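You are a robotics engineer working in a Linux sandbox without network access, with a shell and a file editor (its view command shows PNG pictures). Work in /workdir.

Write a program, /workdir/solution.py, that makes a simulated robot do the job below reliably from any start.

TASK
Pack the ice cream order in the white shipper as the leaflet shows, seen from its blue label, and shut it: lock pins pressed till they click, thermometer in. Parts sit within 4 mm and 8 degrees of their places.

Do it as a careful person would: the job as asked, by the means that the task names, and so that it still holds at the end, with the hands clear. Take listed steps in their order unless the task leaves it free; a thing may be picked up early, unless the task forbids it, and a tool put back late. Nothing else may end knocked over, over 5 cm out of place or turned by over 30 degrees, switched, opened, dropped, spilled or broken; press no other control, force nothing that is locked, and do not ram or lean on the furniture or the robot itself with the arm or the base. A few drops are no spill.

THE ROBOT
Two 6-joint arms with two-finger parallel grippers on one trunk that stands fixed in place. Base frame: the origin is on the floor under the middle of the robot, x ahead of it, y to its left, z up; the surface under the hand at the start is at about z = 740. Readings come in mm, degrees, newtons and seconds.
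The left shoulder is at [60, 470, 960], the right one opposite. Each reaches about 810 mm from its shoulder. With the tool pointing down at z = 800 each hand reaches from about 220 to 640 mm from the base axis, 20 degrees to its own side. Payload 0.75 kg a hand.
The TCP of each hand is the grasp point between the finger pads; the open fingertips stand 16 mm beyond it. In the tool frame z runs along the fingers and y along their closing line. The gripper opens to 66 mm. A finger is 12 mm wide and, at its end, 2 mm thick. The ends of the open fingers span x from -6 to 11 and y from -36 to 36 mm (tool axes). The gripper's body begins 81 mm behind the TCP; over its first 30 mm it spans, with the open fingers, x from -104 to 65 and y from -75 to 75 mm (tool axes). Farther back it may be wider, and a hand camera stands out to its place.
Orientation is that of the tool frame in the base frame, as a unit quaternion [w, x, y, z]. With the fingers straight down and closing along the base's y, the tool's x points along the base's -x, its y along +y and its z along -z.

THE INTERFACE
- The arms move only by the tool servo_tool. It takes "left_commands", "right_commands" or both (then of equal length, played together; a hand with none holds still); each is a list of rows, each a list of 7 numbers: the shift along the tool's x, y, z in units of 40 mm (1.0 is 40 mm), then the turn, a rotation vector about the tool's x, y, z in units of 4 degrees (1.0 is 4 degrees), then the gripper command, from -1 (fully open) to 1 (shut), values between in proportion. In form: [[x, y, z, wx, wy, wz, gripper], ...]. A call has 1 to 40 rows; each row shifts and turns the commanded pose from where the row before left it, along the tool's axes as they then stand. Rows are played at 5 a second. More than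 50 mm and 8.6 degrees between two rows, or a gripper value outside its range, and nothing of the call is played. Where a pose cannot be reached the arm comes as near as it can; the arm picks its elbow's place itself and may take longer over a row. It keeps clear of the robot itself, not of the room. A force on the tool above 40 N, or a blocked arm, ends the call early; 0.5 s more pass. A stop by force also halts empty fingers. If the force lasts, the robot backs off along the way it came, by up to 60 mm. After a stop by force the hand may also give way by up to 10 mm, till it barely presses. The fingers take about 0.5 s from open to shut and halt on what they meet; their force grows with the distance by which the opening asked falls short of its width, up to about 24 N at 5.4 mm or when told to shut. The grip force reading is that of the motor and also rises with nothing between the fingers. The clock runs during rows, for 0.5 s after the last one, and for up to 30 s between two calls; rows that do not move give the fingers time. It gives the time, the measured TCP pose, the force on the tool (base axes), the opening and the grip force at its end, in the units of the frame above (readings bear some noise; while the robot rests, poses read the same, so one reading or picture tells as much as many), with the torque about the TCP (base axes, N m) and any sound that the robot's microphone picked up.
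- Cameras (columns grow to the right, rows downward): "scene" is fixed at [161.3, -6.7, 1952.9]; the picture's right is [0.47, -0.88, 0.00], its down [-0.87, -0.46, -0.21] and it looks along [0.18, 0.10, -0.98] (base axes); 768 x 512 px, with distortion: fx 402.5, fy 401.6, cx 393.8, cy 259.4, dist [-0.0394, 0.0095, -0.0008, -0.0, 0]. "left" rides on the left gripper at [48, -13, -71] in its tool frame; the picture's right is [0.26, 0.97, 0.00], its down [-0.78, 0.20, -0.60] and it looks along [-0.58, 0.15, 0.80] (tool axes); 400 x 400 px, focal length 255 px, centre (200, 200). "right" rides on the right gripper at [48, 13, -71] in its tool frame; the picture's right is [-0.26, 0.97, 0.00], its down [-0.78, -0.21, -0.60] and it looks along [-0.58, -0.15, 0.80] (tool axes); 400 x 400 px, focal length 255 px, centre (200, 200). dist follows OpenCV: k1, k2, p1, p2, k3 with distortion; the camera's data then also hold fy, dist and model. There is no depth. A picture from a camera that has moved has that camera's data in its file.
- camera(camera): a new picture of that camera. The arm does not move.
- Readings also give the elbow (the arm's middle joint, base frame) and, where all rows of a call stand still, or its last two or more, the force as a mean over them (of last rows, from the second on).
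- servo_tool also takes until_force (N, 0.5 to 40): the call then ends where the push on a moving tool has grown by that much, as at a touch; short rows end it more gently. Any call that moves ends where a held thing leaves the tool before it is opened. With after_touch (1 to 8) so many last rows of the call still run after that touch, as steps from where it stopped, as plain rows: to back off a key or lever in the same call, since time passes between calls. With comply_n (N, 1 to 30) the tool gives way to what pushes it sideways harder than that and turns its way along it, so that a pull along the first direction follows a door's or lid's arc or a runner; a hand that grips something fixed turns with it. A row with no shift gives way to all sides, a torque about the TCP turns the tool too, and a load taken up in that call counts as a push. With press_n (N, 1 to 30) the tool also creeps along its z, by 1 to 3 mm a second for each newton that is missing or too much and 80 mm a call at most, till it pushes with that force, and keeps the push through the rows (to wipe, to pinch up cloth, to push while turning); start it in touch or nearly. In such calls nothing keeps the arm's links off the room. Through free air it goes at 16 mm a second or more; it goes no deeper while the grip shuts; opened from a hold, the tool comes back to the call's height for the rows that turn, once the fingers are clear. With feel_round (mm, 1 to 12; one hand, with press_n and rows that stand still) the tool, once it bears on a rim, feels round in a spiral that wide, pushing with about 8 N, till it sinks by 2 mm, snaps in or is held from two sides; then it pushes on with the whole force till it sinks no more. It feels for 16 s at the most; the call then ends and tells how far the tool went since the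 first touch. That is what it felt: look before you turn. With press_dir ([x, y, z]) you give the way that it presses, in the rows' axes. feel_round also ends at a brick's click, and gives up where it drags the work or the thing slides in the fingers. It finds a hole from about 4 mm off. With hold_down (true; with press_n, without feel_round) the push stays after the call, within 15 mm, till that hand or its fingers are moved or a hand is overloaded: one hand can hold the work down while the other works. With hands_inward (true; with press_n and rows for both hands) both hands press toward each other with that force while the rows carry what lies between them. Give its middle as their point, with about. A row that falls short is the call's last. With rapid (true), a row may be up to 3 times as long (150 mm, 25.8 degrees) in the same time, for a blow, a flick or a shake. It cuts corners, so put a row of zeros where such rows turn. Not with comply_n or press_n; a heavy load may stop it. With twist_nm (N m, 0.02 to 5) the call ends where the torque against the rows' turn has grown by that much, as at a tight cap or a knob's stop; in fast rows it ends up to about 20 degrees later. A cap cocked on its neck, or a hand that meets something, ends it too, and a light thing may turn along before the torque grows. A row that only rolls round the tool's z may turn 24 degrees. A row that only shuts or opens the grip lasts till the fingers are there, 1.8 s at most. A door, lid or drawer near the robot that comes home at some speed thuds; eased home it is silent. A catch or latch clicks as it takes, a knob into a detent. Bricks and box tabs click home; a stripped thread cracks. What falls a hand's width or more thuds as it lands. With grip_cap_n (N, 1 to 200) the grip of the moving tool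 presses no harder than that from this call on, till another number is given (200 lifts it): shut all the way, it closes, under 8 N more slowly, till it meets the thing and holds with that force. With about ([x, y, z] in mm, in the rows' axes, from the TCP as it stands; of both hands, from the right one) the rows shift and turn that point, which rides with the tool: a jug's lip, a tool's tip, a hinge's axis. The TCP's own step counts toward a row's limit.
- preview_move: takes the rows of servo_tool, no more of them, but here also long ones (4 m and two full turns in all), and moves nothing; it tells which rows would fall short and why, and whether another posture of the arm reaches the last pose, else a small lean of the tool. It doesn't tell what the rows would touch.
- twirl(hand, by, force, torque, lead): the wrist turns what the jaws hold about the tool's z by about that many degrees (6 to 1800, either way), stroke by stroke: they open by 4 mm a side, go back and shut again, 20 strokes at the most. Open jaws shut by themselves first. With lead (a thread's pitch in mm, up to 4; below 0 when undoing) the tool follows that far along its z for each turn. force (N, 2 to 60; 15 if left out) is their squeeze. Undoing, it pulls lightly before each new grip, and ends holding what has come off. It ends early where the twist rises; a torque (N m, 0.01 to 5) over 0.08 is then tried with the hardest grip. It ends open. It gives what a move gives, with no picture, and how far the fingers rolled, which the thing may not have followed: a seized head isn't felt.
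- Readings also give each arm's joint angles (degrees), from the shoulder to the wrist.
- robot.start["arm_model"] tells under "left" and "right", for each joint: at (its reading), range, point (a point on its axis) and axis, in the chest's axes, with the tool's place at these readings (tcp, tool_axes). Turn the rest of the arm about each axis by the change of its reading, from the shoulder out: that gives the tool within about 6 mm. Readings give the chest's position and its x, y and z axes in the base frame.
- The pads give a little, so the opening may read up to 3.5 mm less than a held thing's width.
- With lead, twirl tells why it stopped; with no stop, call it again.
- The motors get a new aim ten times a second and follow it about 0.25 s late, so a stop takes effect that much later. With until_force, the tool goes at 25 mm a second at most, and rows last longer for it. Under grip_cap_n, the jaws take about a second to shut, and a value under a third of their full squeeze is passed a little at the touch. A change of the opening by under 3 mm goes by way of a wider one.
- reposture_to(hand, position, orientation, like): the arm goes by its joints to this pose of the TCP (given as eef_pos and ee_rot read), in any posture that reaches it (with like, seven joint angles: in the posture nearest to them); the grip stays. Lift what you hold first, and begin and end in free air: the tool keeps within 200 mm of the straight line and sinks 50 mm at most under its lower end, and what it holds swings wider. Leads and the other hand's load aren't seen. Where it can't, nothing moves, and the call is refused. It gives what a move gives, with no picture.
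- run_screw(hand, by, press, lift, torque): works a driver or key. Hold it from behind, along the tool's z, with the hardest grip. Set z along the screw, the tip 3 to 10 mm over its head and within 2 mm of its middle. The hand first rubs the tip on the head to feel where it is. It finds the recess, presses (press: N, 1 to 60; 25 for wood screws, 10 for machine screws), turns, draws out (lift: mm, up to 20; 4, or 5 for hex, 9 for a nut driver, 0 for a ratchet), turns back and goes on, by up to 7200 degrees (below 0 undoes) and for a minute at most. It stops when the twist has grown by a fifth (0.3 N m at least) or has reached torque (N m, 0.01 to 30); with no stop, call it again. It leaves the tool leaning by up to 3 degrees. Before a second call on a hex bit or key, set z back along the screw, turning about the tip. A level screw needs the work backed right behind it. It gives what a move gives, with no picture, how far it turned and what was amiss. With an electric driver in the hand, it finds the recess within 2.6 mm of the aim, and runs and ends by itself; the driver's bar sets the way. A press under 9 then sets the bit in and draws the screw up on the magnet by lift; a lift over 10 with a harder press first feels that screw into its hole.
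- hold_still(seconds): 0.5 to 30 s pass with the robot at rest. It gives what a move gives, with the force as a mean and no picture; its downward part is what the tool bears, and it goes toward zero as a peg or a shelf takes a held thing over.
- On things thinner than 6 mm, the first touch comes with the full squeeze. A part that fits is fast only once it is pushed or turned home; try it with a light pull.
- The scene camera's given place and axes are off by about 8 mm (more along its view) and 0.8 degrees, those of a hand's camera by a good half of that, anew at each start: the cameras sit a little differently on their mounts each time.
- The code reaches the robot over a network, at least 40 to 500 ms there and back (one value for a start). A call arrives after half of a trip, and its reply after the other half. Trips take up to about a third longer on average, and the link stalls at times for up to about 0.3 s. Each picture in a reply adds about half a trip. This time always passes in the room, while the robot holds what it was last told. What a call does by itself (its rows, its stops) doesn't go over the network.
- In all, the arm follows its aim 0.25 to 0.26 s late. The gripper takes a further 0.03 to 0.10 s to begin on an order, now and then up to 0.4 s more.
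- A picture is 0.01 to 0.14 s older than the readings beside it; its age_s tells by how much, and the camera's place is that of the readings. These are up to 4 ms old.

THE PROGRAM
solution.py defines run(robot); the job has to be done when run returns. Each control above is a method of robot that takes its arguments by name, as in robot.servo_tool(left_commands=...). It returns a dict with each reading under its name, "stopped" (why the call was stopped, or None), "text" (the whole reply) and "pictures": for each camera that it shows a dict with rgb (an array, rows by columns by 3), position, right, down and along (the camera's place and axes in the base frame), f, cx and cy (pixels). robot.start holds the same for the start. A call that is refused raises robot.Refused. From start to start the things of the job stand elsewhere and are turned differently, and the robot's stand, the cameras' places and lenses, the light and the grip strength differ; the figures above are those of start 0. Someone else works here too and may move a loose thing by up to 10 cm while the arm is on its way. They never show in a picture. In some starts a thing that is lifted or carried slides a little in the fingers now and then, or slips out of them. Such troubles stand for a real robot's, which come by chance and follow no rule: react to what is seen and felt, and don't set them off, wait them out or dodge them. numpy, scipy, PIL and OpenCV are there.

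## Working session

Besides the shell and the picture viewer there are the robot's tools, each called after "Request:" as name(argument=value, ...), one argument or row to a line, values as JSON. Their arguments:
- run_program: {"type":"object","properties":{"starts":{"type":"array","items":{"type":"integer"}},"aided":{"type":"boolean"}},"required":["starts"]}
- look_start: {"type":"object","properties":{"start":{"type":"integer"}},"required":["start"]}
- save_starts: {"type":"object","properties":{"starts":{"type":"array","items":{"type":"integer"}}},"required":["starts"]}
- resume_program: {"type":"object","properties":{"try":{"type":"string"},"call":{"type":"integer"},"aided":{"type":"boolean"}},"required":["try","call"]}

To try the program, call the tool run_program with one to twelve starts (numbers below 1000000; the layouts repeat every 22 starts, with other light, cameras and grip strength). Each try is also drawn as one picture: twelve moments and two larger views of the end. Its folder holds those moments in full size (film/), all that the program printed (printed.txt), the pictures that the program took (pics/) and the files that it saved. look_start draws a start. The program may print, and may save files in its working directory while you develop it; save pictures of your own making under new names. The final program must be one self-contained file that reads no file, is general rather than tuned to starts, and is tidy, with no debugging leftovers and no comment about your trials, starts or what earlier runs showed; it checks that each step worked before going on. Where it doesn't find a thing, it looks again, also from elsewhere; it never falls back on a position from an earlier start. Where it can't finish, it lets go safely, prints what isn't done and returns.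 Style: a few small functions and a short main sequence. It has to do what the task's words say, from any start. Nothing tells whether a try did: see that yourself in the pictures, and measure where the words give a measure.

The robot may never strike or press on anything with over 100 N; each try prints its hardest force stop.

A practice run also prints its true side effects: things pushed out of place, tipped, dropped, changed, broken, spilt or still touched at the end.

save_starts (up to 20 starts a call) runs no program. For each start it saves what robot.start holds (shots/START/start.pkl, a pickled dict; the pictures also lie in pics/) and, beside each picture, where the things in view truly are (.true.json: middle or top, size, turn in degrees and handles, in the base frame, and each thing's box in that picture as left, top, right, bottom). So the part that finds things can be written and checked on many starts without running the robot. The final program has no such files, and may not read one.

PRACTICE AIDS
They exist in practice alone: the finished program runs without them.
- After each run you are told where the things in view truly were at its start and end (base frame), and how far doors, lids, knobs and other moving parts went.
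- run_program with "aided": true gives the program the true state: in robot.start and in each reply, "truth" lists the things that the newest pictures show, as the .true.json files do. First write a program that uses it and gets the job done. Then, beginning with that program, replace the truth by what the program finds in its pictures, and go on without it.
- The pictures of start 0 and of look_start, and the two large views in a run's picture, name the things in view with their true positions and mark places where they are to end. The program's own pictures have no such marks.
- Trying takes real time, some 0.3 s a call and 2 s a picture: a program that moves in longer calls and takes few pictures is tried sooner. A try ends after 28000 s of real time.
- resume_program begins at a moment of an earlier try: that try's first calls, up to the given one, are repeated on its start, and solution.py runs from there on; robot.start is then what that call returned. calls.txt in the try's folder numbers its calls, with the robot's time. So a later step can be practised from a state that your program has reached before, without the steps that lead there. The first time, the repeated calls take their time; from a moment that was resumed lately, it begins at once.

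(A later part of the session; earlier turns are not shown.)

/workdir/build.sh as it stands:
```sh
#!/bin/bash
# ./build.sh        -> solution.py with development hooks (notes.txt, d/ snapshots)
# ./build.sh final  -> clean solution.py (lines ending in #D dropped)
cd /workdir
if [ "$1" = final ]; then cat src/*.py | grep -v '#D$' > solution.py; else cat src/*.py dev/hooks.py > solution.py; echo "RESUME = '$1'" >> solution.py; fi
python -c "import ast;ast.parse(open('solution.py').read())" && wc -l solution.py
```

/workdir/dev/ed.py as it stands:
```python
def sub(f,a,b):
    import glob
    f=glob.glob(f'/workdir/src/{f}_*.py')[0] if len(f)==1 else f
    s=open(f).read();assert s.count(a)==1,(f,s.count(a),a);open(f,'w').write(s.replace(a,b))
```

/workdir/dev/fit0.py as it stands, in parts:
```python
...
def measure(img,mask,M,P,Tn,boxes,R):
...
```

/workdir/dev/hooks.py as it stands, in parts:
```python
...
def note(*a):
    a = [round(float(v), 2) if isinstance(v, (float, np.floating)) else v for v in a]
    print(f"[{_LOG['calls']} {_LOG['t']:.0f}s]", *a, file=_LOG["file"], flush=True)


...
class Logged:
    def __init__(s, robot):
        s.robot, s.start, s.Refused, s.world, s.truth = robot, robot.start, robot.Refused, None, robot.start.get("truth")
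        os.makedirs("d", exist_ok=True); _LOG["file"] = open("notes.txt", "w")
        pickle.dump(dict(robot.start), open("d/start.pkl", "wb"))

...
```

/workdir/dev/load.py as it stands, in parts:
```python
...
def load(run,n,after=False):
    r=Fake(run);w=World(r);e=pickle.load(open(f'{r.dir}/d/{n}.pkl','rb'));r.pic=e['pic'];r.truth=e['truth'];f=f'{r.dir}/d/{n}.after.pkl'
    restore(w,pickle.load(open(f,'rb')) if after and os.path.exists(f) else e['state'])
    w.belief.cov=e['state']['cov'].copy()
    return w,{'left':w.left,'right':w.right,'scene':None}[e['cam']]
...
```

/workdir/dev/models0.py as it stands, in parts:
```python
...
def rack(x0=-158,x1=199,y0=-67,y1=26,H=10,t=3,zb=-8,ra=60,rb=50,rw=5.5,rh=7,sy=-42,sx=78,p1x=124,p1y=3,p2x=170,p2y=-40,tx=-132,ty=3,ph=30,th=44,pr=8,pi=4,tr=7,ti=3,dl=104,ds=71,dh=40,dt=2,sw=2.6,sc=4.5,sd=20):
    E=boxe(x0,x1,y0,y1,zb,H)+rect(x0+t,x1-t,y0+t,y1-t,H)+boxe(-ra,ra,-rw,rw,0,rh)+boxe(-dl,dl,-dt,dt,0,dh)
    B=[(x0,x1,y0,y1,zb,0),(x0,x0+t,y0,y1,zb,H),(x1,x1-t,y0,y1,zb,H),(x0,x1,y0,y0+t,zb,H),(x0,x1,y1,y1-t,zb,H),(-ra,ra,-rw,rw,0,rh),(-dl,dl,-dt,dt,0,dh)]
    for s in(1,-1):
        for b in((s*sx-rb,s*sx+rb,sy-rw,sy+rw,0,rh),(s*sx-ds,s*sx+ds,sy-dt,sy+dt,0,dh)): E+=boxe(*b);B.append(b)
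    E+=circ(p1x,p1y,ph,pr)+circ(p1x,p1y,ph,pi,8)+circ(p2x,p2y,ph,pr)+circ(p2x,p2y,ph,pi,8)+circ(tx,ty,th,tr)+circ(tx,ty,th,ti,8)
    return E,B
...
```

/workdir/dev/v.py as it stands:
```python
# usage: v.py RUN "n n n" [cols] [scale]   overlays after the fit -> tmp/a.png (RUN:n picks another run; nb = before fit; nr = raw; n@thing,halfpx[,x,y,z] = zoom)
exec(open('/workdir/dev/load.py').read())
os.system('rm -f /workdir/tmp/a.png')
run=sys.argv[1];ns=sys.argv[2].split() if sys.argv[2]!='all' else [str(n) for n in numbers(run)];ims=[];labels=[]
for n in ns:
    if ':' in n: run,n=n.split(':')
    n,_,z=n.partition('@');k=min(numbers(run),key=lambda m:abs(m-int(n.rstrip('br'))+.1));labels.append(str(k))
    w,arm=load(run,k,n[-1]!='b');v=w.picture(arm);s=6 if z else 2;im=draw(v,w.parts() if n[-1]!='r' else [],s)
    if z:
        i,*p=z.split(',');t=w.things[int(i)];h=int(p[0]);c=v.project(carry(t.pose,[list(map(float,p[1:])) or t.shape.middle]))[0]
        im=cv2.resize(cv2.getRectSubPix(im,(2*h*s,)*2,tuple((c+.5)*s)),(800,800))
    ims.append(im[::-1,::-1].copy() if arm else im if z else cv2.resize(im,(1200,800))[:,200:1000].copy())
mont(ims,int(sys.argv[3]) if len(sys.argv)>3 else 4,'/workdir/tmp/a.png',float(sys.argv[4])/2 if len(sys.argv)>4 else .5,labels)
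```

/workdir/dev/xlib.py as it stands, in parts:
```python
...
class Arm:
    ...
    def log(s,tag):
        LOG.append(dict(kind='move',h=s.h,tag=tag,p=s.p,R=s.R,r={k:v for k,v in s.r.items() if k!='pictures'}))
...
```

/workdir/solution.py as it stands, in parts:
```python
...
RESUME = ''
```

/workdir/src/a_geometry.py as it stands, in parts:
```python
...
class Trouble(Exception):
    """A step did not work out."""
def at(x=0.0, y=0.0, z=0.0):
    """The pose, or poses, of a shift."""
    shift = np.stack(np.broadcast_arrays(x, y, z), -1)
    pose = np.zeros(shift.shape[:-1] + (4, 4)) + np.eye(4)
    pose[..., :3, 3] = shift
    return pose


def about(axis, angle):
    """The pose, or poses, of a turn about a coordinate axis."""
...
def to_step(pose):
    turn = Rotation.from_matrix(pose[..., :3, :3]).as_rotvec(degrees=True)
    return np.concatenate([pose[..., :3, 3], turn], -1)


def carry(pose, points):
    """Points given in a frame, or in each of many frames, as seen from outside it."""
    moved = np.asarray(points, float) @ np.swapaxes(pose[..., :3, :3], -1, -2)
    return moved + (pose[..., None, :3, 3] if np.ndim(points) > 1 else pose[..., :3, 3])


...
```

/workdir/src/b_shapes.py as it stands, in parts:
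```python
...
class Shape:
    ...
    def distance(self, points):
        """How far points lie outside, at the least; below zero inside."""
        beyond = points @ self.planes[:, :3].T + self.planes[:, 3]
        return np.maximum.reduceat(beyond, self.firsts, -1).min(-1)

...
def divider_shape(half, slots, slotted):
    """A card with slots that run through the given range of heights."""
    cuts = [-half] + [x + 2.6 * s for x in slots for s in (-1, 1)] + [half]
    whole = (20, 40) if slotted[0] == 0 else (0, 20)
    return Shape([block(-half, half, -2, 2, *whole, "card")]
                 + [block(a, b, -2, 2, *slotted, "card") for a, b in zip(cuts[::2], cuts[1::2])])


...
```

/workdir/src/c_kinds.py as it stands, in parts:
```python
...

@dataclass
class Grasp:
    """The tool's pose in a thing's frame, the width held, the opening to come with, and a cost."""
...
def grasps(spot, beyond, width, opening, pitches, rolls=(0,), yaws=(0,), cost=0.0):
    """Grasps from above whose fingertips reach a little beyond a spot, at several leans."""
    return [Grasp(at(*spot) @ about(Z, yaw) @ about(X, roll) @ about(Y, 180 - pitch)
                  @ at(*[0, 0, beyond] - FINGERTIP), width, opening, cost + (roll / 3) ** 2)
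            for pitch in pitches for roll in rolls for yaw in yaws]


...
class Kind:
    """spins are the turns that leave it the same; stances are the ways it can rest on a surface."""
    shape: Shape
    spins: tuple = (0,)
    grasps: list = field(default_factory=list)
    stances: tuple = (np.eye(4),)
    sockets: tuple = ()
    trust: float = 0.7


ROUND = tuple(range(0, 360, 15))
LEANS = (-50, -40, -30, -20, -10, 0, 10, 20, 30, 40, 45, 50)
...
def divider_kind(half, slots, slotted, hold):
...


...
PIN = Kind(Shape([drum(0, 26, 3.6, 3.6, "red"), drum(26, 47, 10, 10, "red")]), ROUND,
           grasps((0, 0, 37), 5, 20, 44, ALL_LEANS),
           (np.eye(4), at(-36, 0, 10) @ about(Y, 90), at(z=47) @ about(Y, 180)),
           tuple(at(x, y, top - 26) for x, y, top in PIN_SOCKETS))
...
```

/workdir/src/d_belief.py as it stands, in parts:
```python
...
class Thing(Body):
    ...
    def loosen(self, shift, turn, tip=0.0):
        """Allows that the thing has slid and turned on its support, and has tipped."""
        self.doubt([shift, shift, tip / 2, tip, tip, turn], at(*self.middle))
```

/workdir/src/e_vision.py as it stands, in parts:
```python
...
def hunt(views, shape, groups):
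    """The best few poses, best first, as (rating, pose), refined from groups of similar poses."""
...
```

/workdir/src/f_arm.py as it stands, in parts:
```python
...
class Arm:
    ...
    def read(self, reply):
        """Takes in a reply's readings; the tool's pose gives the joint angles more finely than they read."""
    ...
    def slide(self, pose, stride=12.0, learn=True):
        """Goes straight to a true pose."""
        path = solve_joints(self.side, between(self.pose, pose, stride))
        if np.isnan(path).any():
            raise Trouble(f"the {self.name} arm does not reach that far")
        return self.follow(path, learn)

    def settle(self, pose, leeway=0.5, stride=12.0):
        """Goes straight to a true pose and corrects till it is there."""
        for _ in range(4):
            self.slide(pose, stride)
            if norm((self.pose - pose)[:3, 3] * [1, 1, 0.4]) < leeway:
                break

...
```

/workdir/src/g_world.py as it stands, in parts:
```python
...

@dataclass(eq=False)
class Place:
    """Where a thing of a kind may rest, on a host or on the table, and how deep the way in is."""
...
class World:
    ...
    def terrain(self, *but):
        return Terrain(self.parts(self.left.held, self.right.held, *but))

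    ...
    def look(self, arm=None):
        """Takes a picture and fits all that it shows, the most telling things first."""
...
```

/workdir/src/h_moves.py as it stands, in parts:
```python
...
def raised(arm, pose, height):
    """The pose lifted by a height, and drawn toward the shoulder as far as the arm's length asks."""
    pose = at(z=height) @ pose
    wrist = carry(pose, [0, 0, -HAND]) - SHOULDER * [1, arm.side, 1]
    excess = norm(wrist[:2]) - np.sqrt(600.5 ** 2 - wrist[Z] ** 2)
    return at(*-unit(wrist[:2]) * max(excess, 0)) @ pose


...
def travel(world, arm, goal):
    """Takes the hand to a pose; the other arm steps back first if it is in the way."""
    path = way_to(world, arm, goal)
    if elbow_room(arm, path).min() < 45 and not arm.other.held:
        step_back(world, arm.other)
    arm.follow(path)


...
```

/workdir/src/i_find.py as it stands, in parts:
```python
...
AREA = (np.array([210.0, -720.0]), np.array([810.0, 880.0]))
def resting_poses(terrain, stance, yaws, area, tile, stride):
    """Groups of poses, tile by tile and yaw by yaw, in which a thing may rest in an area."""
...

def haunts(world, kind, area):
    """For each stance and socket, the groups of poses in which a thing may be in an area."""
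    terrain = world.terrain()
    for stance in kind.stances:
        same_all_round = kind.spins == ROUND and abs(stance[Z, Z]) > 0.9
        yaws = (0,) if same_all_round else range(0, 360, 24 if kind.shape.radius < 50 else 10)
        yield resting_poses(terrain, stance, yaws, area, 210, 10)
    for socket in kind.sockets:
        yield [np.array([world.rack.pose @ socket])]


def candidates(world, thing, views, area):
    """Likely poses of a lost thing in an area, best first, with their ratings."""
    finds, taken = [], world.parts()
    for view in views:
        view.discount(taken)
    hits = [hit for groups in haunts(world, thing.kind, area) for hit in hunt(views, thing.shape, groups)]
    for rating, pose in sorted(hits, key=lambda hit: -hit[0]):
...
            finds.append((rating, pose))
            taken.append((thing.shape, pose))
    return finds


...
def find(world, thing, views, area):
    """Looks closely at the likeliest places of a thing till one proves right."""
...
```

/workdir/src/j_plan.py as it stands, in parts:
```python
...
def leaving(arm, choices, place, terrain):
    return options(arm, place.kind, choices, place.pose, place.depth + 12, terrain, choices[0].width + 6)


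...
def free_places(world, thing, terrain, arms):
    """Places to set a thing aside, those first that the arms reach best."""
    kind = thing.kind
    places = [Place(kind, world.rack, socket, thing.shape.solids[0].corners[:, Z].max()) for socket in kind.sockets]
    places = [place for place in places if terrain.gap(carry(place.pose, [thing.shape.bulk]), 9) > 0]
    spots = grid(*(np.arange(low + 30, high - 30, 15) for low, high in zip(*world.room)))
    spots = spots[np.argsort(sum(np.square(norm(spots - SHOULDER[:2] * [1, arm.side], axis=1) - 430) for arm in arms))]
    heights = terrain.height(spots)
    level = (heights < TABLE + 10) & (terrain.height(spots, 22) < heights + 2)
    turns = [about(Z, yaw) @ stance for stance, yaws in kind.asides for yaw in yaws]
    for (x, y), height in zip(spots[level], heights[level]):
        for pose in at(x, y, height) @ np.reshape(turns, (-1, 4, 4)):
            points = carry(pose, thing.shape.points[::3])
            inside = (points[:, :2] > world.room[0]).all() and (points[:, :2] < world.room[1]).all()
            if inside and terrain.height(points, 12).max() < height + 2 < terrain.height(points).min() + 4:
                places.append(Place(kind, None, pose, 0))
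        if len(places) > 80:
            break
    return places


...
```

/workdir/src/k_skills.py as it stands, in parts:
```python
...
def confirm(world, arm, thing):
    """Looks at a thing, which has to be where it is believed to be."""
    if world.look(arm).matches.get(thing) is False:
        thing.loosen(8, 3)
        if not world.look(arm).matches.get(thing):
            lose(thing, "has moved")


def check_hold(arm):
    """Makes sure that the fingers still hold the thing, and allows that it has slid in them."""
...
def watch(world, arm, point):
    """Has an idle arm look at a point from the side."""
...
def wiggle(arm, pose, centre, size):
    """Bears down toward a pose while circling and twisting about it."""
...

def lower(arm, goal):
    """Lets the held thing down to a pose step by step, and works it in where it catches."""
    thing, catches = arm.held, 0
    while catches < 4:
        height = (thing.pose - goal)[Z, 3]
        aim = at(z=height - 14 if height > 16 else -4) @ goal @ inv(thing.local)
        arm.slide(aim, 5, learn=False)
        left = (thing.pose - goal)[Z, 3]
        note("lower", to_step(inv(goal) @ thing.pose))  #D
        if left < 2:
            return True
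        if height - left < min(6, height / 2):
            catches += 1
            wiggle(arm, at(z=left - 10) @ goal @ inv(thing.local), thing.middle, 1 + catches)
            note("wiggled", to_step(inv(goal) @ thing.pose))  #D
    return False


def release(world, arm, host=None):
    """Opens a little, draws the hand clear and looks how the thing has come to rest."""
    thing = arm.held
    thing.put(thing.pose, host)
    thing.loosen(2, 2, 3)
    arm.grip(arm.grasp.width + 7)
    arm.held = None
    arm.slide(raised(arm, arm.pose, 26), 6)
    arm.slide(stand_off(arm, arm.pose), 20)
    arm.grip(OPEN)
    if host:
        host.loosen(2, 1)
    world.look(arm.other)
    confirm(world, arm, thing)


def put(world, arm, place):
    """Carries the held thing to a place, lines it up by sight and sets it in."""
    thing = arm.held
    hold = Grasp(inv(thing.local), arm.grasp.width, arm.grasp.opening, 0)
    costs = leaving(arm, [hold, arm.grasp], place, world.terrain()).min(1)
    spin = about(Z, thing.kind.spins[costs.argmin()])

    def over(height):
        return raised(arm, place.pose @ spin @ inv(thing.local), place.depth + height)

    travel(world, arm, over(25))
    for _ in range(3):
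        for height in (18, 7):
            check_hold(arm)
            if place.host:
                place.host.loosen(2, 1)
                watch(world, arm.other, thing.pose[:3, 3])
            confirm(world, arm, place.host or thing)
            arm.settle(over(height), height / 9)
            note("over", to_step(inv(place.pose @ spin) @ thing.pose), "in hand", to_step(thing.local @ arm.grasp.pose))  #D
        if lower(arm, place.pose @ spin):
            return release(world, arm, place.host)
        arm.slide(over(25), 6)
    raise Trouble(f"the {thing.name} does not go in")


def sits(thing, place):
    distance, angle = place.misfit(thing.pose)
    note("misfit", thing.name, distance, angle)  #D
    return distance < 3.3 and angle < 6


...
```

```bash
cd /workdir && python - <<'E'
exec(open('dev/ed.py').read())
sub('c','''    sockets: tuple = ()
''','''    sockets: tuple = ()
    entry: tuple = ()
''')
sub('c','''    return Kind(divider_shape(half, slots, slotted), (0, 180), grasps((hold, 0, 30), 8, 4, 24, LEANS[3:10]))
''','''    """A divider goes in with one end first; that end is butted against its groove before the other comes down."""
    slant = about(Y, np.degrees(5 / half))
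    entry = (at(z=36), at(-2, 0, 35) @ slant, at(-2, 0, 28) @ slant, at(2.5, 0, 28) @ slant, at(2, 0, 18))
    return Kind(divider_shape(half, slots, slotted), (0, 180), grasps((hold, 0, 30), 8, 4, 24, LEANS[3:10]), entry=entry)
''')
s=open('src/k_skills.py').read()
a=s.index('def lower(');b=s.index('def release(')
s=s[:a]+'''def lower(arm, goal):
    """Lets the held thing down to a pose step by step, and works it in where it catches."""
    thing, catches, lead = arm.held, 0, np.zeros(2)
    while catches < 4:
        height = (thing.pose - goal)[Z, 3]
        aim = max(height - 16, 5) if height > 9 else -1.5 - catches
        arm.slide(at(*lead, aim) @ goal @ inv(thing.local), 5, learn=False)
        *astray, left = (thing.pose - goal)[:3, 3]
        lead = np.clip(lead - 0.6 * np.array(astray), -3, 3)
        note("lower", to_step(inv(goal) @ thing.pose))  #D
        if left < 2:
            return True
        if left > (height + aim) / 2:
            catches += 1
            wiggle(arm, at(*lead, left - 5 - 2 * catches) @ goal @ inv(thing.local), thing.middle, 1 + catches)
            note("wiggled", to_step(inv(goal) @ thing.pose))  #D
    return False


'''+s[b:]
a=s.index('def put(');b=s.index('def sits(')
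s=s[:a]+'''def measure(world, arm, place):
    """Looks how the held thing stands to a place."""
    check_hold(arm)
    if place.host:
        place.host.loosen(2, 1)
        watch(world, arm.other, arm.held.pose[:3, 3])
        confirm(world, arm, place.host)
    else:
        world.look(arm)


def put(world, arm, place):
    """Carries the held thing to a place, lines it up by sight and sets it in."""
    thing = arm.held
    hold = Grasp(inv(thing.local), arm.grasp.width, arm.grasp.opening, 0)
    costs = leaving(arm, [hold, arm.grasp], place, world.terrain()).min(1)
    spin = about(Z, thing.kind.spins[costs.argmin()])

    def over(height):
        return raised(arm, place.pose @ spin @ inv(thing.local), place.depth + height)

    def entered():
        for way in thing.kind.entry:
            arm.slide(place.pose @ spin @ way @ inv(thing.local), 3, learn=way[Z, 3] > place.depth)
            note("entry", to_step(inv(place.pose @ spin @ way) @ thing.pose))  #D
        measure(world, arm, place)
        note("entered", to_step(inv(place.pose @ spin) @ thing.pose))  #D
        return abs(to_step(inv(place.pose @ spin) @ thing.pose)[4]) < 1.6

    travel(world, arm, over(20))
    for _ in range(5):
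        measure(world, arm, place)
        arm.slide(over(12))
        measure(world, arm, place)
        arm.settle(over(5), 1.0)
        note("over", to_step(inv(place.pose @ spin) @ thing.pose), "in hand", to_step(thing.local @ arm.grasp.pose))  #D
        if (not thing.kind.entry or place not in world.seats or entered()) and lower(arm, place.pose @ spin):
            return release(world, arm, place.host)
        arm.slide(over(20), 6)
    raise Trouble(f"the {thing.name} does not go in")


'''+s[b:]
open('src/k_skills.py','w').write(s)
sub('k','thing.loosen(2, 2, 3)','thing.loosen(2, 2, 1)')
sub('k','''        thing.loosen(8, 3)
''','''        thing.loosen(8, 3, 0 if thing is world.shipper else 3)
''')
sub('i','''    hits = [hit for groups in haunts(world, thing.kind, area) for hit in hunt(views, thing.shape, groups)]
    for rating, pose in sorted(hits, key=lambda hit: -hit[0]):
        if all(shape.distance(carry(inv(place) @ pose, thing.shape.bulk)) > 3 for shape, place in taken):
            finds.append((rating, pose))
            taken.append((thing.shape, pose))
    return finds
''','''    for groups in haunts(world, thing.kind, area):
        others = list(taken)
        for rating, pose in hunt(views, thing.shape, groups):
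            if all(shape.distance(carry(inv(place) @ pose, thing.shape.bulk)) > 3 for shape, place in others):
                finds.append((rating, pose))
                others.append((thing.shape, pose))
        finds.sort(key=lambda find: -find[0])
        if finds and finds[0][0] > 0.35 and area is AREA:
            break
    return finds
''')
sub('i','''    terrain = world.terrain()
    for stance in kind.stances:''','''    terrain = world.terrain()
    for stance in kind.stances:''')
sub('i','''        yield resting_poses(terrain, stance, yaws, area, 210, 10)
    for socket in kind.sockets:
        yield [np.array([world.rack.pose @ socket])]
''','''        yield [*resting_poses(terrain, stance, yaws, area, 210, 10),
               *(np.array([world.rack.pose @ socket]) for socket in kind.sockets if stance is kind.stances[0])]
''')
sub('i','For each stance and socket, the','For each stance, the')
sub('j','''    turns = [about(Z, yaw) @ stance for stance, yaws in kind.asides for yaw in yaws]
''','''    turns = about(Z, yaws_for(kind, kind.stances[0], 30)) @ kind.stances[0] if kind is not PIN else []
''')
sub('i','''        same_all_round = kind.spins == ROUND and abs(stance[Z, Z]) > 0.9
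        yaws = (0,) if same_all_round else range(0, 360, 24 if kind.shape.radius < 50 else 10)
''','''        yaws = yaws_for(kind, stance, 24 if kind.shape.radius < 50 else 10)
''')
sub('i','''def haunts(''','''def yaws_for(kind, stance, step):
    """The yaws that make a difference to a thing in a stance."""
    return np.arange(0, 360 / len(kind.spins) if abs(stance[Z, Z]) > 0.9 else 360, step)


def haunts(''')
sub('c','@dataclass\nclass Kind','@dataclass(eq=False)\nclass Kind')
E
./build.sh 013_start7:54; grep -c . runs/013_start7/calls.txt; sed -n '53,56p' runs/013_start7/calls.txt | cut -c1-120
```

```text
1649 solution.py
116
53 186.1 s servo_tool
54 186.2 s camera
55 190.9 s servo_tool
56 191.0 s camera
```

Request:
resume_program(
  try="013_start7",
  call=54,
  aided=true,
)

```text
start 7: the program crashed; ended at 186 s after 0 calls; force stops 0; side effects: none; picture: runs/014_start7/film.png
truly, at the start (base frame, mm): insulated shipper middle [528.0, 278.0, 788.0], turned -93.0 degrees; shipper lid middle [475.0, 617.0, 768.0], turned 1.0 degrees; slim ice brick middle [549.0, 10.0, 789.0], turned 0.0 degrees; slim ice brick middle [549.0, -40.0, 789.0], turned 0.0 degrees; slim ice brick middle [549.0, -90.0, 789.0], turned 0.0 degrees; slim ice brick middle [549.0, -140.0, 789.0], turned 0.0 degrees; strawberry ice cream cup middle [323.0, -249.0, 766.0], turned -180.0 degrees; strawberry ice cream cup middle [340.0, -110.0, 774.0], turned -3.0 degrees; chocolate ice cream cup middle [629.0, -271.0, 766.0], turned -143.0 degrees; chocolate ice cream cup middle [419.0, 10.0, 774.0], turned -90.0 degrees; pistachio ice cream cup middle [341.0, 10.0, 774.0], turned -40.0 degrees; pistachio ice cream cup middle [425.0, -110.0, 774.0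], turned 97.0 degrees; long card divider middle [356.0, 290.0, 768.0], turned -90.0 degrees; short card divider middle [314.0, 368.0, 768.0], turned -90.0 degrees; short card divider middle [314.0, 212.0, 768.0], turned -90.0 degrees; dial thermometer middle [359.0, 422.0, 778.0], turned -90.0 degrees
truly, at the end (base frame, mm): insulated shipper middle [528.0, 278.0, 788.0], turned -93.0 degrees; shipper lid middle [475.0, 617.0, 768.0], turned 1.0 degrees; slim ice brick middle [549.0, 10.0, 789.0], turned 0.0 degrees; slim ice brick middle [549.0, -40.0, 789.0], turned 0.0 degrees; slim ice brick middle [549.0, -90.0, 789.0], turned 0.0 degrees; slim ice brick middle [549.0, -140.0, 789.0], turned 0.0 degrees; strawberry ice cream cup middle [340.0, -110.0, 774.0], turned -3.0 degrees; chocolate ice cream cup middle [629.0, -271.0, 766.0], turned -143.0 degrees; chocolate ice cream cup middle [419.0, 10.0, 774.0], turned -90.0 degrees; pistachio ice cream cup middle [341.0, 10.0, 774.0], turned -40.0 degrees; pistachio ice cream cup middle [425.0, -110.0, 774.0], turned 97.0 degrees; long card divider middle [356.0, 290.0, 768.0], turned -90.0 degrees; short card divider middle [314.0, 368.0, 768.0], turned -90.0 degrees; short card divider middle [314.0, 212.0, 768.0], turned -90.0 degrees; dial thermometer middle [359.0, 422.0, 778.0], turned -90.0 degrees; lock pin middle [355.0, 126.0, 771.0], turned -21.0 degrees
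Traceback (most recent call last):
  File "solution.py", line 1546, in run
    world = World(robot)
  File "solution.py", line 952, in __init__
    picture = robot.start["pictures"]["scene"]
              ~~~~~~~~~~~~~~~~~~~~~~~^^^^^^^^^
KeyError: 'scene'
```

```bash
cd /workdir && ls runs | tail -1; grep -v "look\|offset\|furniture\|fingers\|lower\|at grasp\|CHECK" runs/014*/notes.txt | cut -c1-150 | head -120
```

```text
014_start7
```

```bash
cd /workdir && python - <<'E'
exec(open('dev/ed.py').read())
sub('dev/hooks.py','''        pickle.dump(dict(robot.start), open("d/start.pkl", "wb"))''','''        if RESUME: s.start = pickle.load(open(f"/workdir/runs/{RESUME.split(':')[0]}/d/start.pkl", "rb"))
        pickle.dump(dict(s.start), open("d/start.pkl", "wb"))''')
E
cat > dev/n.sh <<'E'
#!/bin/bash
# n.sh RUN [pattern to drop] [tail lines]
grep -Ev "offset|furniture|fingers|colour|${2:-look|lower|at grasp|CHECK|entry|gripped|candid|misfit}" /workdir/runs/$1*/notes.txt | sed 's/  */ /g; s/\[ /[/g' | cut -c1-160 | tail -n ${3:-100}
E
chmod +x dev/n.sh; ./build.sh 013_start7:54
```

```text
1650 solution.py
```

Request:
resume_program(
  try="013_start7",
  call=54,
  aided=true,
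)

```text
start 7: the program ran to its end; ended at 1556 s after 713 calls; force stops 0; side effects: none; picture: runs/015_start7/film.png
truly, at the start (base frame, mm): insulated shipper middle [528.0, 278.0, 788.0], turned -93.0 degrees; shipper lid middle [475.0, 617.0, 768.0], turned 1.0 degrees; slim ice brick middle [549.0, 10.0, 789.0], turned 0.0 degrees; slim ice brick middle [549.0, -40.0, 789.0], turned 0.0 degrees; slim ice brick middle [549.0, -90.0, 789.0], turned 0.0 degrees; slim ice brick middle [549.0, -140.0, 789.0], turned 0.0 degrees; strawberry ice cream cup middle [323.0, -249.0, 766.0], turned -180.0 degrees; strawberry ice cream cup middle [340.0, -110.0, 774.0], turned -3.0 degrees; chocolate ice cream cup middle [629.0, -271.0, 766.0], turned -143.0 degrees; chocolate ice cream cup middle [419.0, 10.0, 774.0], turned -90.0 degrees; pistachio ice cream cup middle [341.0, 10.0, 774.0], turned -40.0 degrees; pistachio ice cream cup middle [425.0, -110.0, 774.0], turned 97.0 degrees; long card divider middle [356.0, 290.0, 768.0], turned -90.0 degrees; short card divider middle [314.0, 368.0, 768.0], turned -90.0 degrees; short card divider middle [314.0, 212.0, 768.0], turned -90.0 degrees; dial thermometer middle [359.0, 422.0, 778.0], turned -90.0 degrees
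truly, at the end (base frame, mm): insulated shipper middle [533.0, 279.0, 788.0], turned -93.0 degrees; shipper lid middle [533.0, 279.0, 853.0], turned -93.0 degrees; dial thermometer middle [533.0, 279.0, 865.0], turned -109.0 degrees; lock pin middle [523.0, 110.0, 834.0], turned -76.0 degrees; lock pin middle [542.0, 447.0, 836.0], turned -133.0 degrees; narrow tray middle [336.0, 270.0, 767.0], turned -90.0 degrees; frozen goods tray middle [466.0, -66.0, 751.0], turned -90.0 degrees; ice cream order leaflet middle [803.0, 539.0, 873.0], turned -91.0 degrees
```

```bash
cd /workdir && dev/n.sh 015
```

```text
[69 211s] over [0.12 -0.08 32.23 -0.25 0.04 -0.04] in hand [2.04 0.14 0.46 0.21 -0.5 0.18]
[77 222s] entered [0.47 0.7 18.45 0.13 0.62 0.11]
[85 233s] VERDICT long divider [1. 0.05 -0. ] tilt 0
[85 233s] plan short divider left 0.57 direct
[100 259s] over [0.24 -0.34 45.05 -0.08 0. -0. ] in hand [-0.28 0.2 0.9 0.27 4.14 -0.1 ]
[107 268s] entered [0.98 -0.06 19.36 -0.18 0.02 -0.04]
[115 279s] VERDICT short divider [0.01 0.73 -0. ] tilt 0
[115 279s] plan short divider left 0.13 direct
[131 313s] over [-0.31 -0.53 45.59 0.04 0.02 0.01] in hand [0.07 0.1 -0.67 0.22 -0.23 0.06]
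[139 325s] entered [0.89 -0.23 18. 0.01 0.27 0. ]
[147 336s] VERDICT short divider [-0.11 1.27 0. ] tilt 0
[147 336s] plan strawberry cup left 1.27 direct
[166 378s] over [-0.54 0.2 48.07 0.17 -0.04 -0.16] in hand [-1.48 -0.3 -1.05 -2.21 5.31 -0.63]
[176 392s] VERDICT strawberry cup [-0.3 -0.95 0. ] tilt 0
[176 392s] plan strawberry cup right 4.97 [348.21 -58.41 748. 0. 0. 0. ]
[188 414s] over [0.28 0.17 5.47 0.01 -0.06 0.08] in hand [0.62 0.01 1.19 -0.28 -0.76 0.15]
[195 422s] plan strawberry cup left 0.96 direct
[215 463s] over [0.39 0.61 49.45 0.02 -0.11 0.04] in hand [-0.03 -0.25 -0.81 -0.49 -1.67 0. ]
[225 477s] VERDICT strawberry cup [-0.78 -1.07 0. ] tilt 0
[225 477s] plan chocolate cup left 2.42 direct
[242 512s] over [-1.01 -0.13 48.76 0.09 0.08 0.05] in hand [-0.11 -0.31 0.2 -0.81 -0.7 -0.61]
[252 526s] VERDICT chocolate cup [-0.78 0.51 0. ] tilt 0
[252 526s] plan chocolate cup right 5.11 [348.21 -58.41 748. 0. 0. 0. ]
[268 555s] over [-0.2 -0.29 5.53 -0.12 0.19 -0.11] in hand [1.11 0.29 0.29 0.76 -0.99 0.68]
[275 563s] plan chocolate cup left 0.94 direct
[291 598s] over [0.33 -0.28 48.16 0.04 -0.06 -0.16] in hand [1.8 -0.3 0.75 -0.67 -0.81 0.04]
[301 611s] VERDICT chocolate cup [0.68 1.49 0. ] tilt 0
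[301 611s] plan pistachio cup left 0.73 direct
[317 645s] over [0.59 0.18 49.52 -0.11 0.03 0.12] in hand [-0.26 -0.16 -1.08 -0.34 -1.87 0.11]
[322 659s] wiggled [1.55 -1.64 0.15 -0.45 -0.25 0.66]
[329 667s] VERDICT pistachio cup [-0.22 1.02 -0. ] tilt 0
[329 667s] plan pistachio cup left 3.12 direct
[346 703s] over [-0.18 -0.58 47.97 -0.13 0.06 0.07] in hand [-1.26 0.48 3.41 1.59 1.33 0.04]
[356 717s] VERDICT pistachio cup [-0.76 1.9 0. ] tilt 0
[356 717s] plan ice brick left 3.67 direct
[373 759s] over [-1.11 0.55 83.59 -0.04 0.27 0.37] in hand [0.97 -0.29 -1.35 0.34 -0.6 0.55]
[385 777s] VERDICT ice brick [-0.66 0.59 0. ] tilt 0
[385 777s] plan ice brick right 6.47 [408.21 16.59 748. 0. 0. 0. ]
[398 798s] over [-0.11 -0.24 5.47 0.11 0.05 -0.06] in hand [-1.21 0.16 2.43 -0.04 -0.88 -0.06]
[405 807s] plan ice brick left 0.33 direct
[422 843s] over [-0.49 -0.36 84.06 0.02 0.03 0.18] in hand [1.24 0.5 -0.12 -0.53 0.76 0.28]
[434 861s] VERDICT ice brick [0.66 -0.59 0. ] tilt 0
[434 861s] plan ice brick right 5.2 [333.21 -43.41 748. 0. 0. 90. ]
[450 889s] over [-0.12 0.84 3.99 0.29 0.02 0.03] in hand [-0.97 0.88 0.65 0.61 0.21 0.02]
[457 898s] plan ice brick left 0.26 direct
[474 932s] over [-0.12 0.05 84.08 0.07 0.1 -0.03] in hand [1.9 0.31 -0.72 -1.96 -0.38 1.37]
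[482 952s] wiggled [-0.91 -1.03 0.36 -0.24 0.43 -0.17]
[489 960s] VERDICT ice brick [0.65 0.39 0. ] tilt 0
[489 960s] plan ice brick right 4.53 [393.21 16.59 748. 0. 0. 0. ]
[504 987s] over [0.65 -0.05 5.55 -0.05 0. -0.15] in hand [-1.63 0.09 1.1 0.35 -0.57 0.11]
[511 995s] plan ice brick left 0.11 direct
[530 1036s] over [0.02 0.71 84.22 -0. -0.21 -0.12] in hand [4.36 0.57 -1.59 -4.79 -2.09 1.18]
[536 1052s] wiggled [0.62 1.18 24.61 0.23 -0.53 0.71]
[538 1061s] wiggled [2.48 -1.7 24.4 -0.25 -0.9 1.4 ]
[540 1070s] wiggled [4.77 -0.69 23.91 -0.14 -1.05 1.41]
[542 1079s] wiggled [5.41 -1.07 23.45 -0.34 -1.16 1.46]
[551 1092s] over [-1.38 -0.06 83.52 0.03 0.31 0.03] in hand [3.8 -0.01 -4.32 -3.62 -1.02 0.34]
[557 1109s] wiggled [3.28 -1.27 26.41 -0.09 -0.91 0.46]
[559 1118s] wiggled [-0.07 3.7 19.54 0.46 -0.19 0.14]
[562 1128s] wiggled [2.44 2.26 2.78 0.43 -0.51 0.27]
[564 1136s] wiggled [3.77 1.98 2.36 0.32 -0.98 0.48]
[573 1150s] over [-0.13 -0.62 85.46 -0.09 -0.21 0.01] in hand [4.6 0.22 1.14 -4.2 -2.16 0.83]
[579 1167s] wiggled [1.36 0.68 26.42 0.01 -0.61 0.42]
[581 1176s] wiggled [4.14 -0.06 25.75 -0.25 -0.96 1.06]
[583 1184s] wiggled [5.76 -0.07 25.48 -0.1 -1.22 1.65]
[585 1193s] wiggled [5.57 0.69 24.77 -0.17 -0.74 1.45]
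[595 1207s] over [1.36 -0.42 84.65 -0.07 -0.36 0. ] in hand [4.85 0.21 0.02 -4.33 -1.59 0.73]
[601 1224s] wiggled [1.61 1. 26.32 0.07 -0.75 0.77]
[603 1233s] wiggled [1.17 -0.53 26.29 -0.15 -0.63 0.82]
[605 1242s] wiggled [5.17 -1.74 25.55 -0.17 -1.01 1.18]
[607 1250s] wiggled [5.2 0.06 25.26 -0.09 -1. 1.56]
[616 1264s] over [0.69 -0.49 83.68 -0.08 0.11 0.29] in hand [5.03 -0.3 -0.79 -2.73 -0.86 -0.14]
[622 1280s] wiggled [0.28 2.24 21.13 0.1 -0.2 0.29]
[630 1291s] VERDICT ice brick [1.51 -3.28 0. ] tilt 0
[630 1291s] plan lid left 0.27 direct
[646 1316s] over [0.03 0.69 19.21 -0. -0.05 -0.05] in hand [-0.09 -0.08 1.15 -0.15 0.15 0.17]
[654 1326s] VERDICT lid [0. 0. 0.] tilt 0
[654 1326s] plan lock pin left 1.18 direct
[673 1362s] over [0.39 0.03 31.15 0.12 -0.13 0.11] in hand [-0.25 -0.07 -0.19 -0.49 -0.1 0.02]
[677 1374s] wiggled [1.96 -1.32 6.52 -0.27 -0.51 -0.12]
[679 1382s] wiggled [2.13 -1.3 5.1 -0.41 -0.59 0.32]
[681 1391s] wiggled [1.59 -1.34 2.64 -0.21 -0.29 0.4 ]
[683 1399s] REPLY servo_tool {'heard': 'snap'}
[683 1399s] wiggled [2.36 -1.3 -1.04 -0.62 -0.46 0.8 ]
[684 1402s] REPLY servo_tool {'heard': 'pop'}
[693 1411s] over [0.39 0.02 29.35 0.1 -0.02 -0.02] in hand [0.42 -0.01 -0.59 -0.22 -2.76 -0.11]
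[696 1421s] wiggled [1.23 -1.73 8.51 -0.06 -0.17 0.39]
[698 1430s] wiggled [0.71 -1.75 4.09 -0.19 -0.25 0.3 ]
[700 1438s] REPLY servo_tool {'heard': 'snap'}
[700 1438s] wiggled [0.88 -1.88 -0.75 -0.31 -0.25 0.73]
[707 1446s] VERDICT lock pin [-0.76 -0.2 -0.5 ] tilt 1
[707 1446s] plan lock pin left 0.33 direct
[728 1489s] over [0.57 0.78 29.58 0.05 -0.05 0.15] in hand [-0.82 0.08 2.32 -1.08 0.31 0. ]
[732 1500s] wiggled [-0.06 0.12 5.88 0.33 -0.2 0.24]
[734 1509s] wiggled [-0.11 0.42 -1.34 0.5 -0.39 0.38]
[741 1517s] VERDICT lock pin [0.76 0.2 1.5 ] tilt 1
[741 1517s] plan thermometer left 0.01 direct
[757 1542s] over [0.4 -0.34 51.27 0.13 -0.07 -0.19] in hand [-0.85 -0.14 2.72 -1.21 0.74 0.23]
[767 1556s] VERDICT thermometer [-0.48 1.1 -0.06] tilt 0
[767 1556s] END real 1134 cpu 68
```

```bash
cd /workdir
awk -F'[][ ]' '$2>=512 && $2<=536' runs/015_start7/notes.txt | sed 's/  */ /g' | cut -c1-200; python dev/v.py 015_start7 "515@10,150 528@10,90 529@10,200 549@10,90 550 614@10,90" 3 1.3
```

```text
[514 1006s] look L sh0:77 brtr3:87 icbr10:89 dira2:74 lopi17:47! icbr9:97
[516 1009s] look L brtr3:82 icbr10:84 sh0:75 dira2:77 lopi17:44!
[518 1013s] at grasp [-0.55 0.89 1.02 -0.04 0.14 -0.08] [52.82 52.51 50.1 0.66 78.19 53.17]
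[520 1015s] gripped 17.4
[523 1027s] look R sh0:96 li1:99 icbr7:59 shdi6:94 stcu12:64 lodi4:95 stcu11:80 chcu14:57 icbr8:93 th19:83 dira2:94 chcu13:67 picu15:94 icbr10:96
[524 1027s] look L sh0:82 lodi4:95 li1:97 shdi6:96 chcu14:47! stcu12:51! stcu11:97 icbr7:35! chcu13:45! icbr10:60
[527 1032s] look R sh0:94 li1:100 icbr7:73 dira2:70 stcu12:53! stcu11:79 shdi6:100 lodi4:90 th19:89 icbr8:90 chcu14:55! chcu13:88 icbr10:89
[528 1032s] look L sh0:87 lodi4:92 li1:99 shdi6:98 chcu14:57 shdi5:98 stcu12:50! icbr7:53! stcu11:96 chcu13:59 icbr10:62
[530 1036s] over [ 0.02 0.71 84.22 -0. -0.21 -0.12] in hand [ 4.36 0.57 -1.59 -4.79 -2.09 1.18]
[531 1038s] lower [-1.43 0.08 68.13 0.07 0.07 -0.04]
[532 1040s] lower [-0.76 0.18 52.13 0.12 0.04 0.05]
[533 1042s] lower [-0.07 0.27 36.32 0.1 0.16 -0.05]
[534 1044s] lower [ 1.9 0.31 24.64 -0.08 -0.41 -0.17]
[535 1046s] lower [ 4.96 0.21 24.49 -0.17 -1.47 0.03]
[536 1052s] wiggled [ 0.62 1.18 24.61 0.23 -0.53 0.71]
```

View /workdir/tmp/a.png

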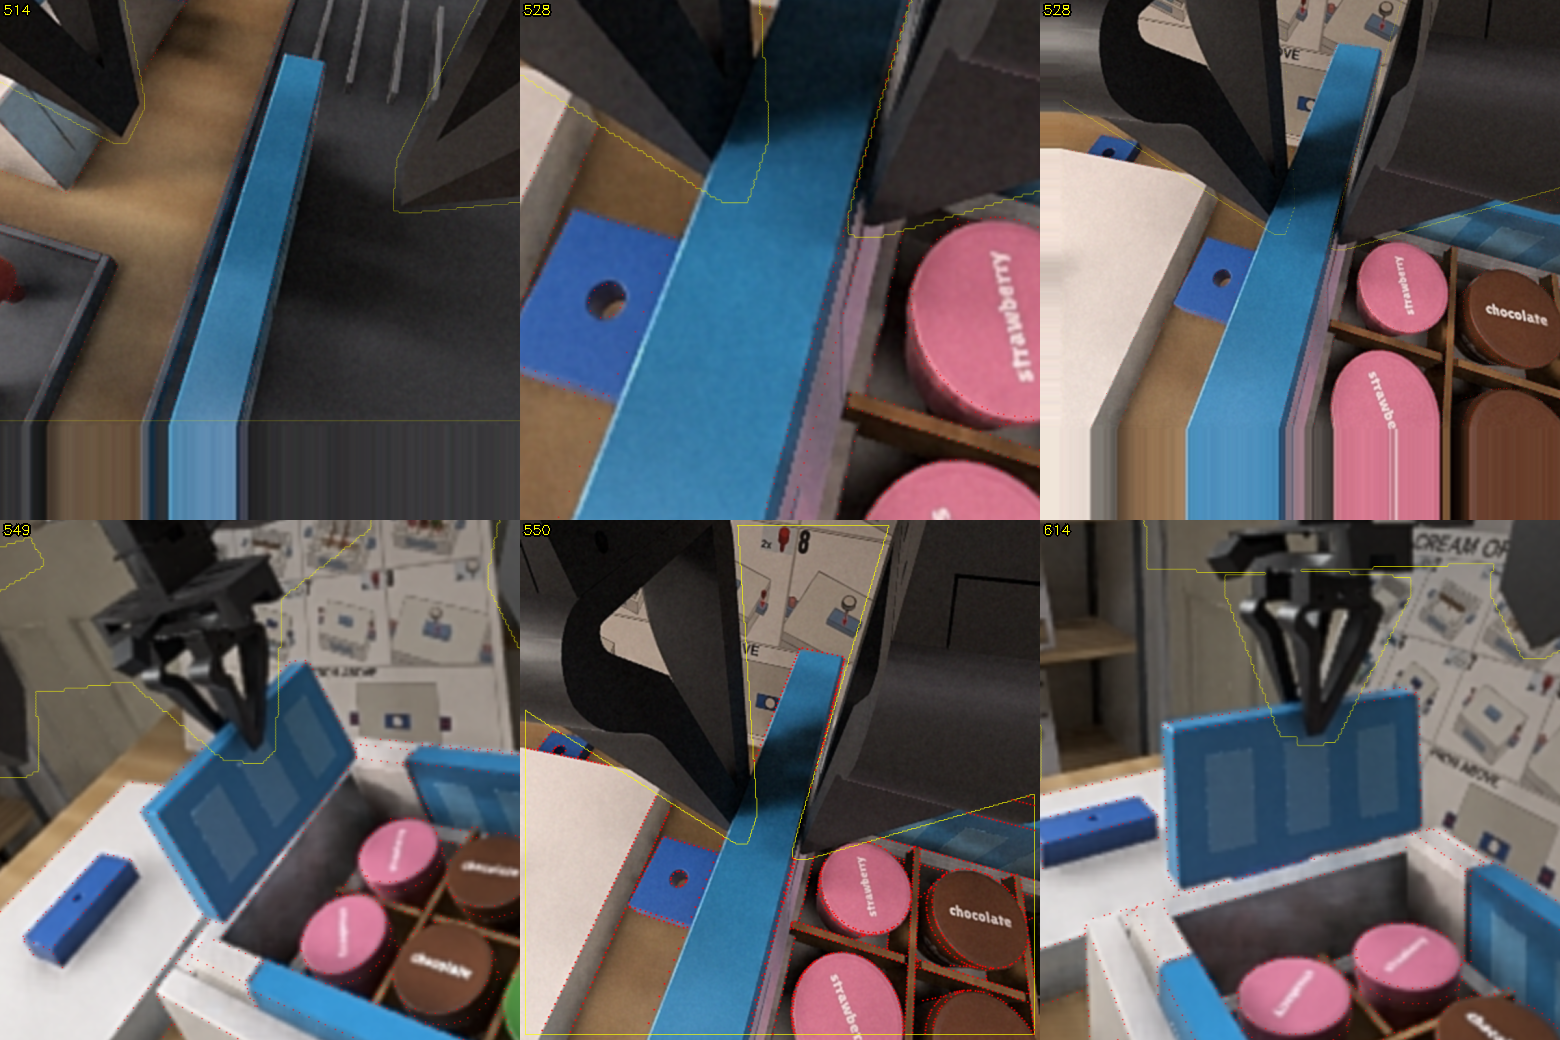

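```bash
cd /workdir && python - <<'E'
import pickle
L=pickle.load(open('runs/008_start8/log.pkl','rb'));print(len(L),type(L[0]));
for e in L[3:5]: print({k:(type(v).__name__,getattr(v,'shape',None)) for k,v in e.items()} if isinstance(e,dict) else [type(x) for x in e])
E
grep -n "LOG" dev/xlib.py | cut -c1-250
```

```text
139 <class 'dict'>
{'kind': ('str', None), 'h': ('str', None), 'tag': ('str', None), 'pic': ('dict', None), 'truth': ('list', None), 'r': ('dict', None), 'p': ('ndarray', (3,)), 'R': ('ndarray', (3, 3))}
{'kind': ('str', None), 'h': ('str', None), 'tag': ('str', None), 'p': ('ndarray', (3,)), 'R': ('ndarray', (3, 3)), 'r': ('dict', None)}
39:LOG=[]
54:        LOG.append(dict(kind='move',h=s.h,tag=tag,p=s.p,R=s.R,r={k:v for k,v in s.r.items() if k!='pictures'}))
60:        LOG.append(dict(kind='pic',h=cam,tag=tag,pic=c['pictures'][cam],truth=c.get('truth'),r={k:v for k,v in s.r.items() if k not in('pictures','truth')},p=s.p,R=s.R))
62:def save(): pickle.dump(LOG,open('log.pkl','wb'))
```

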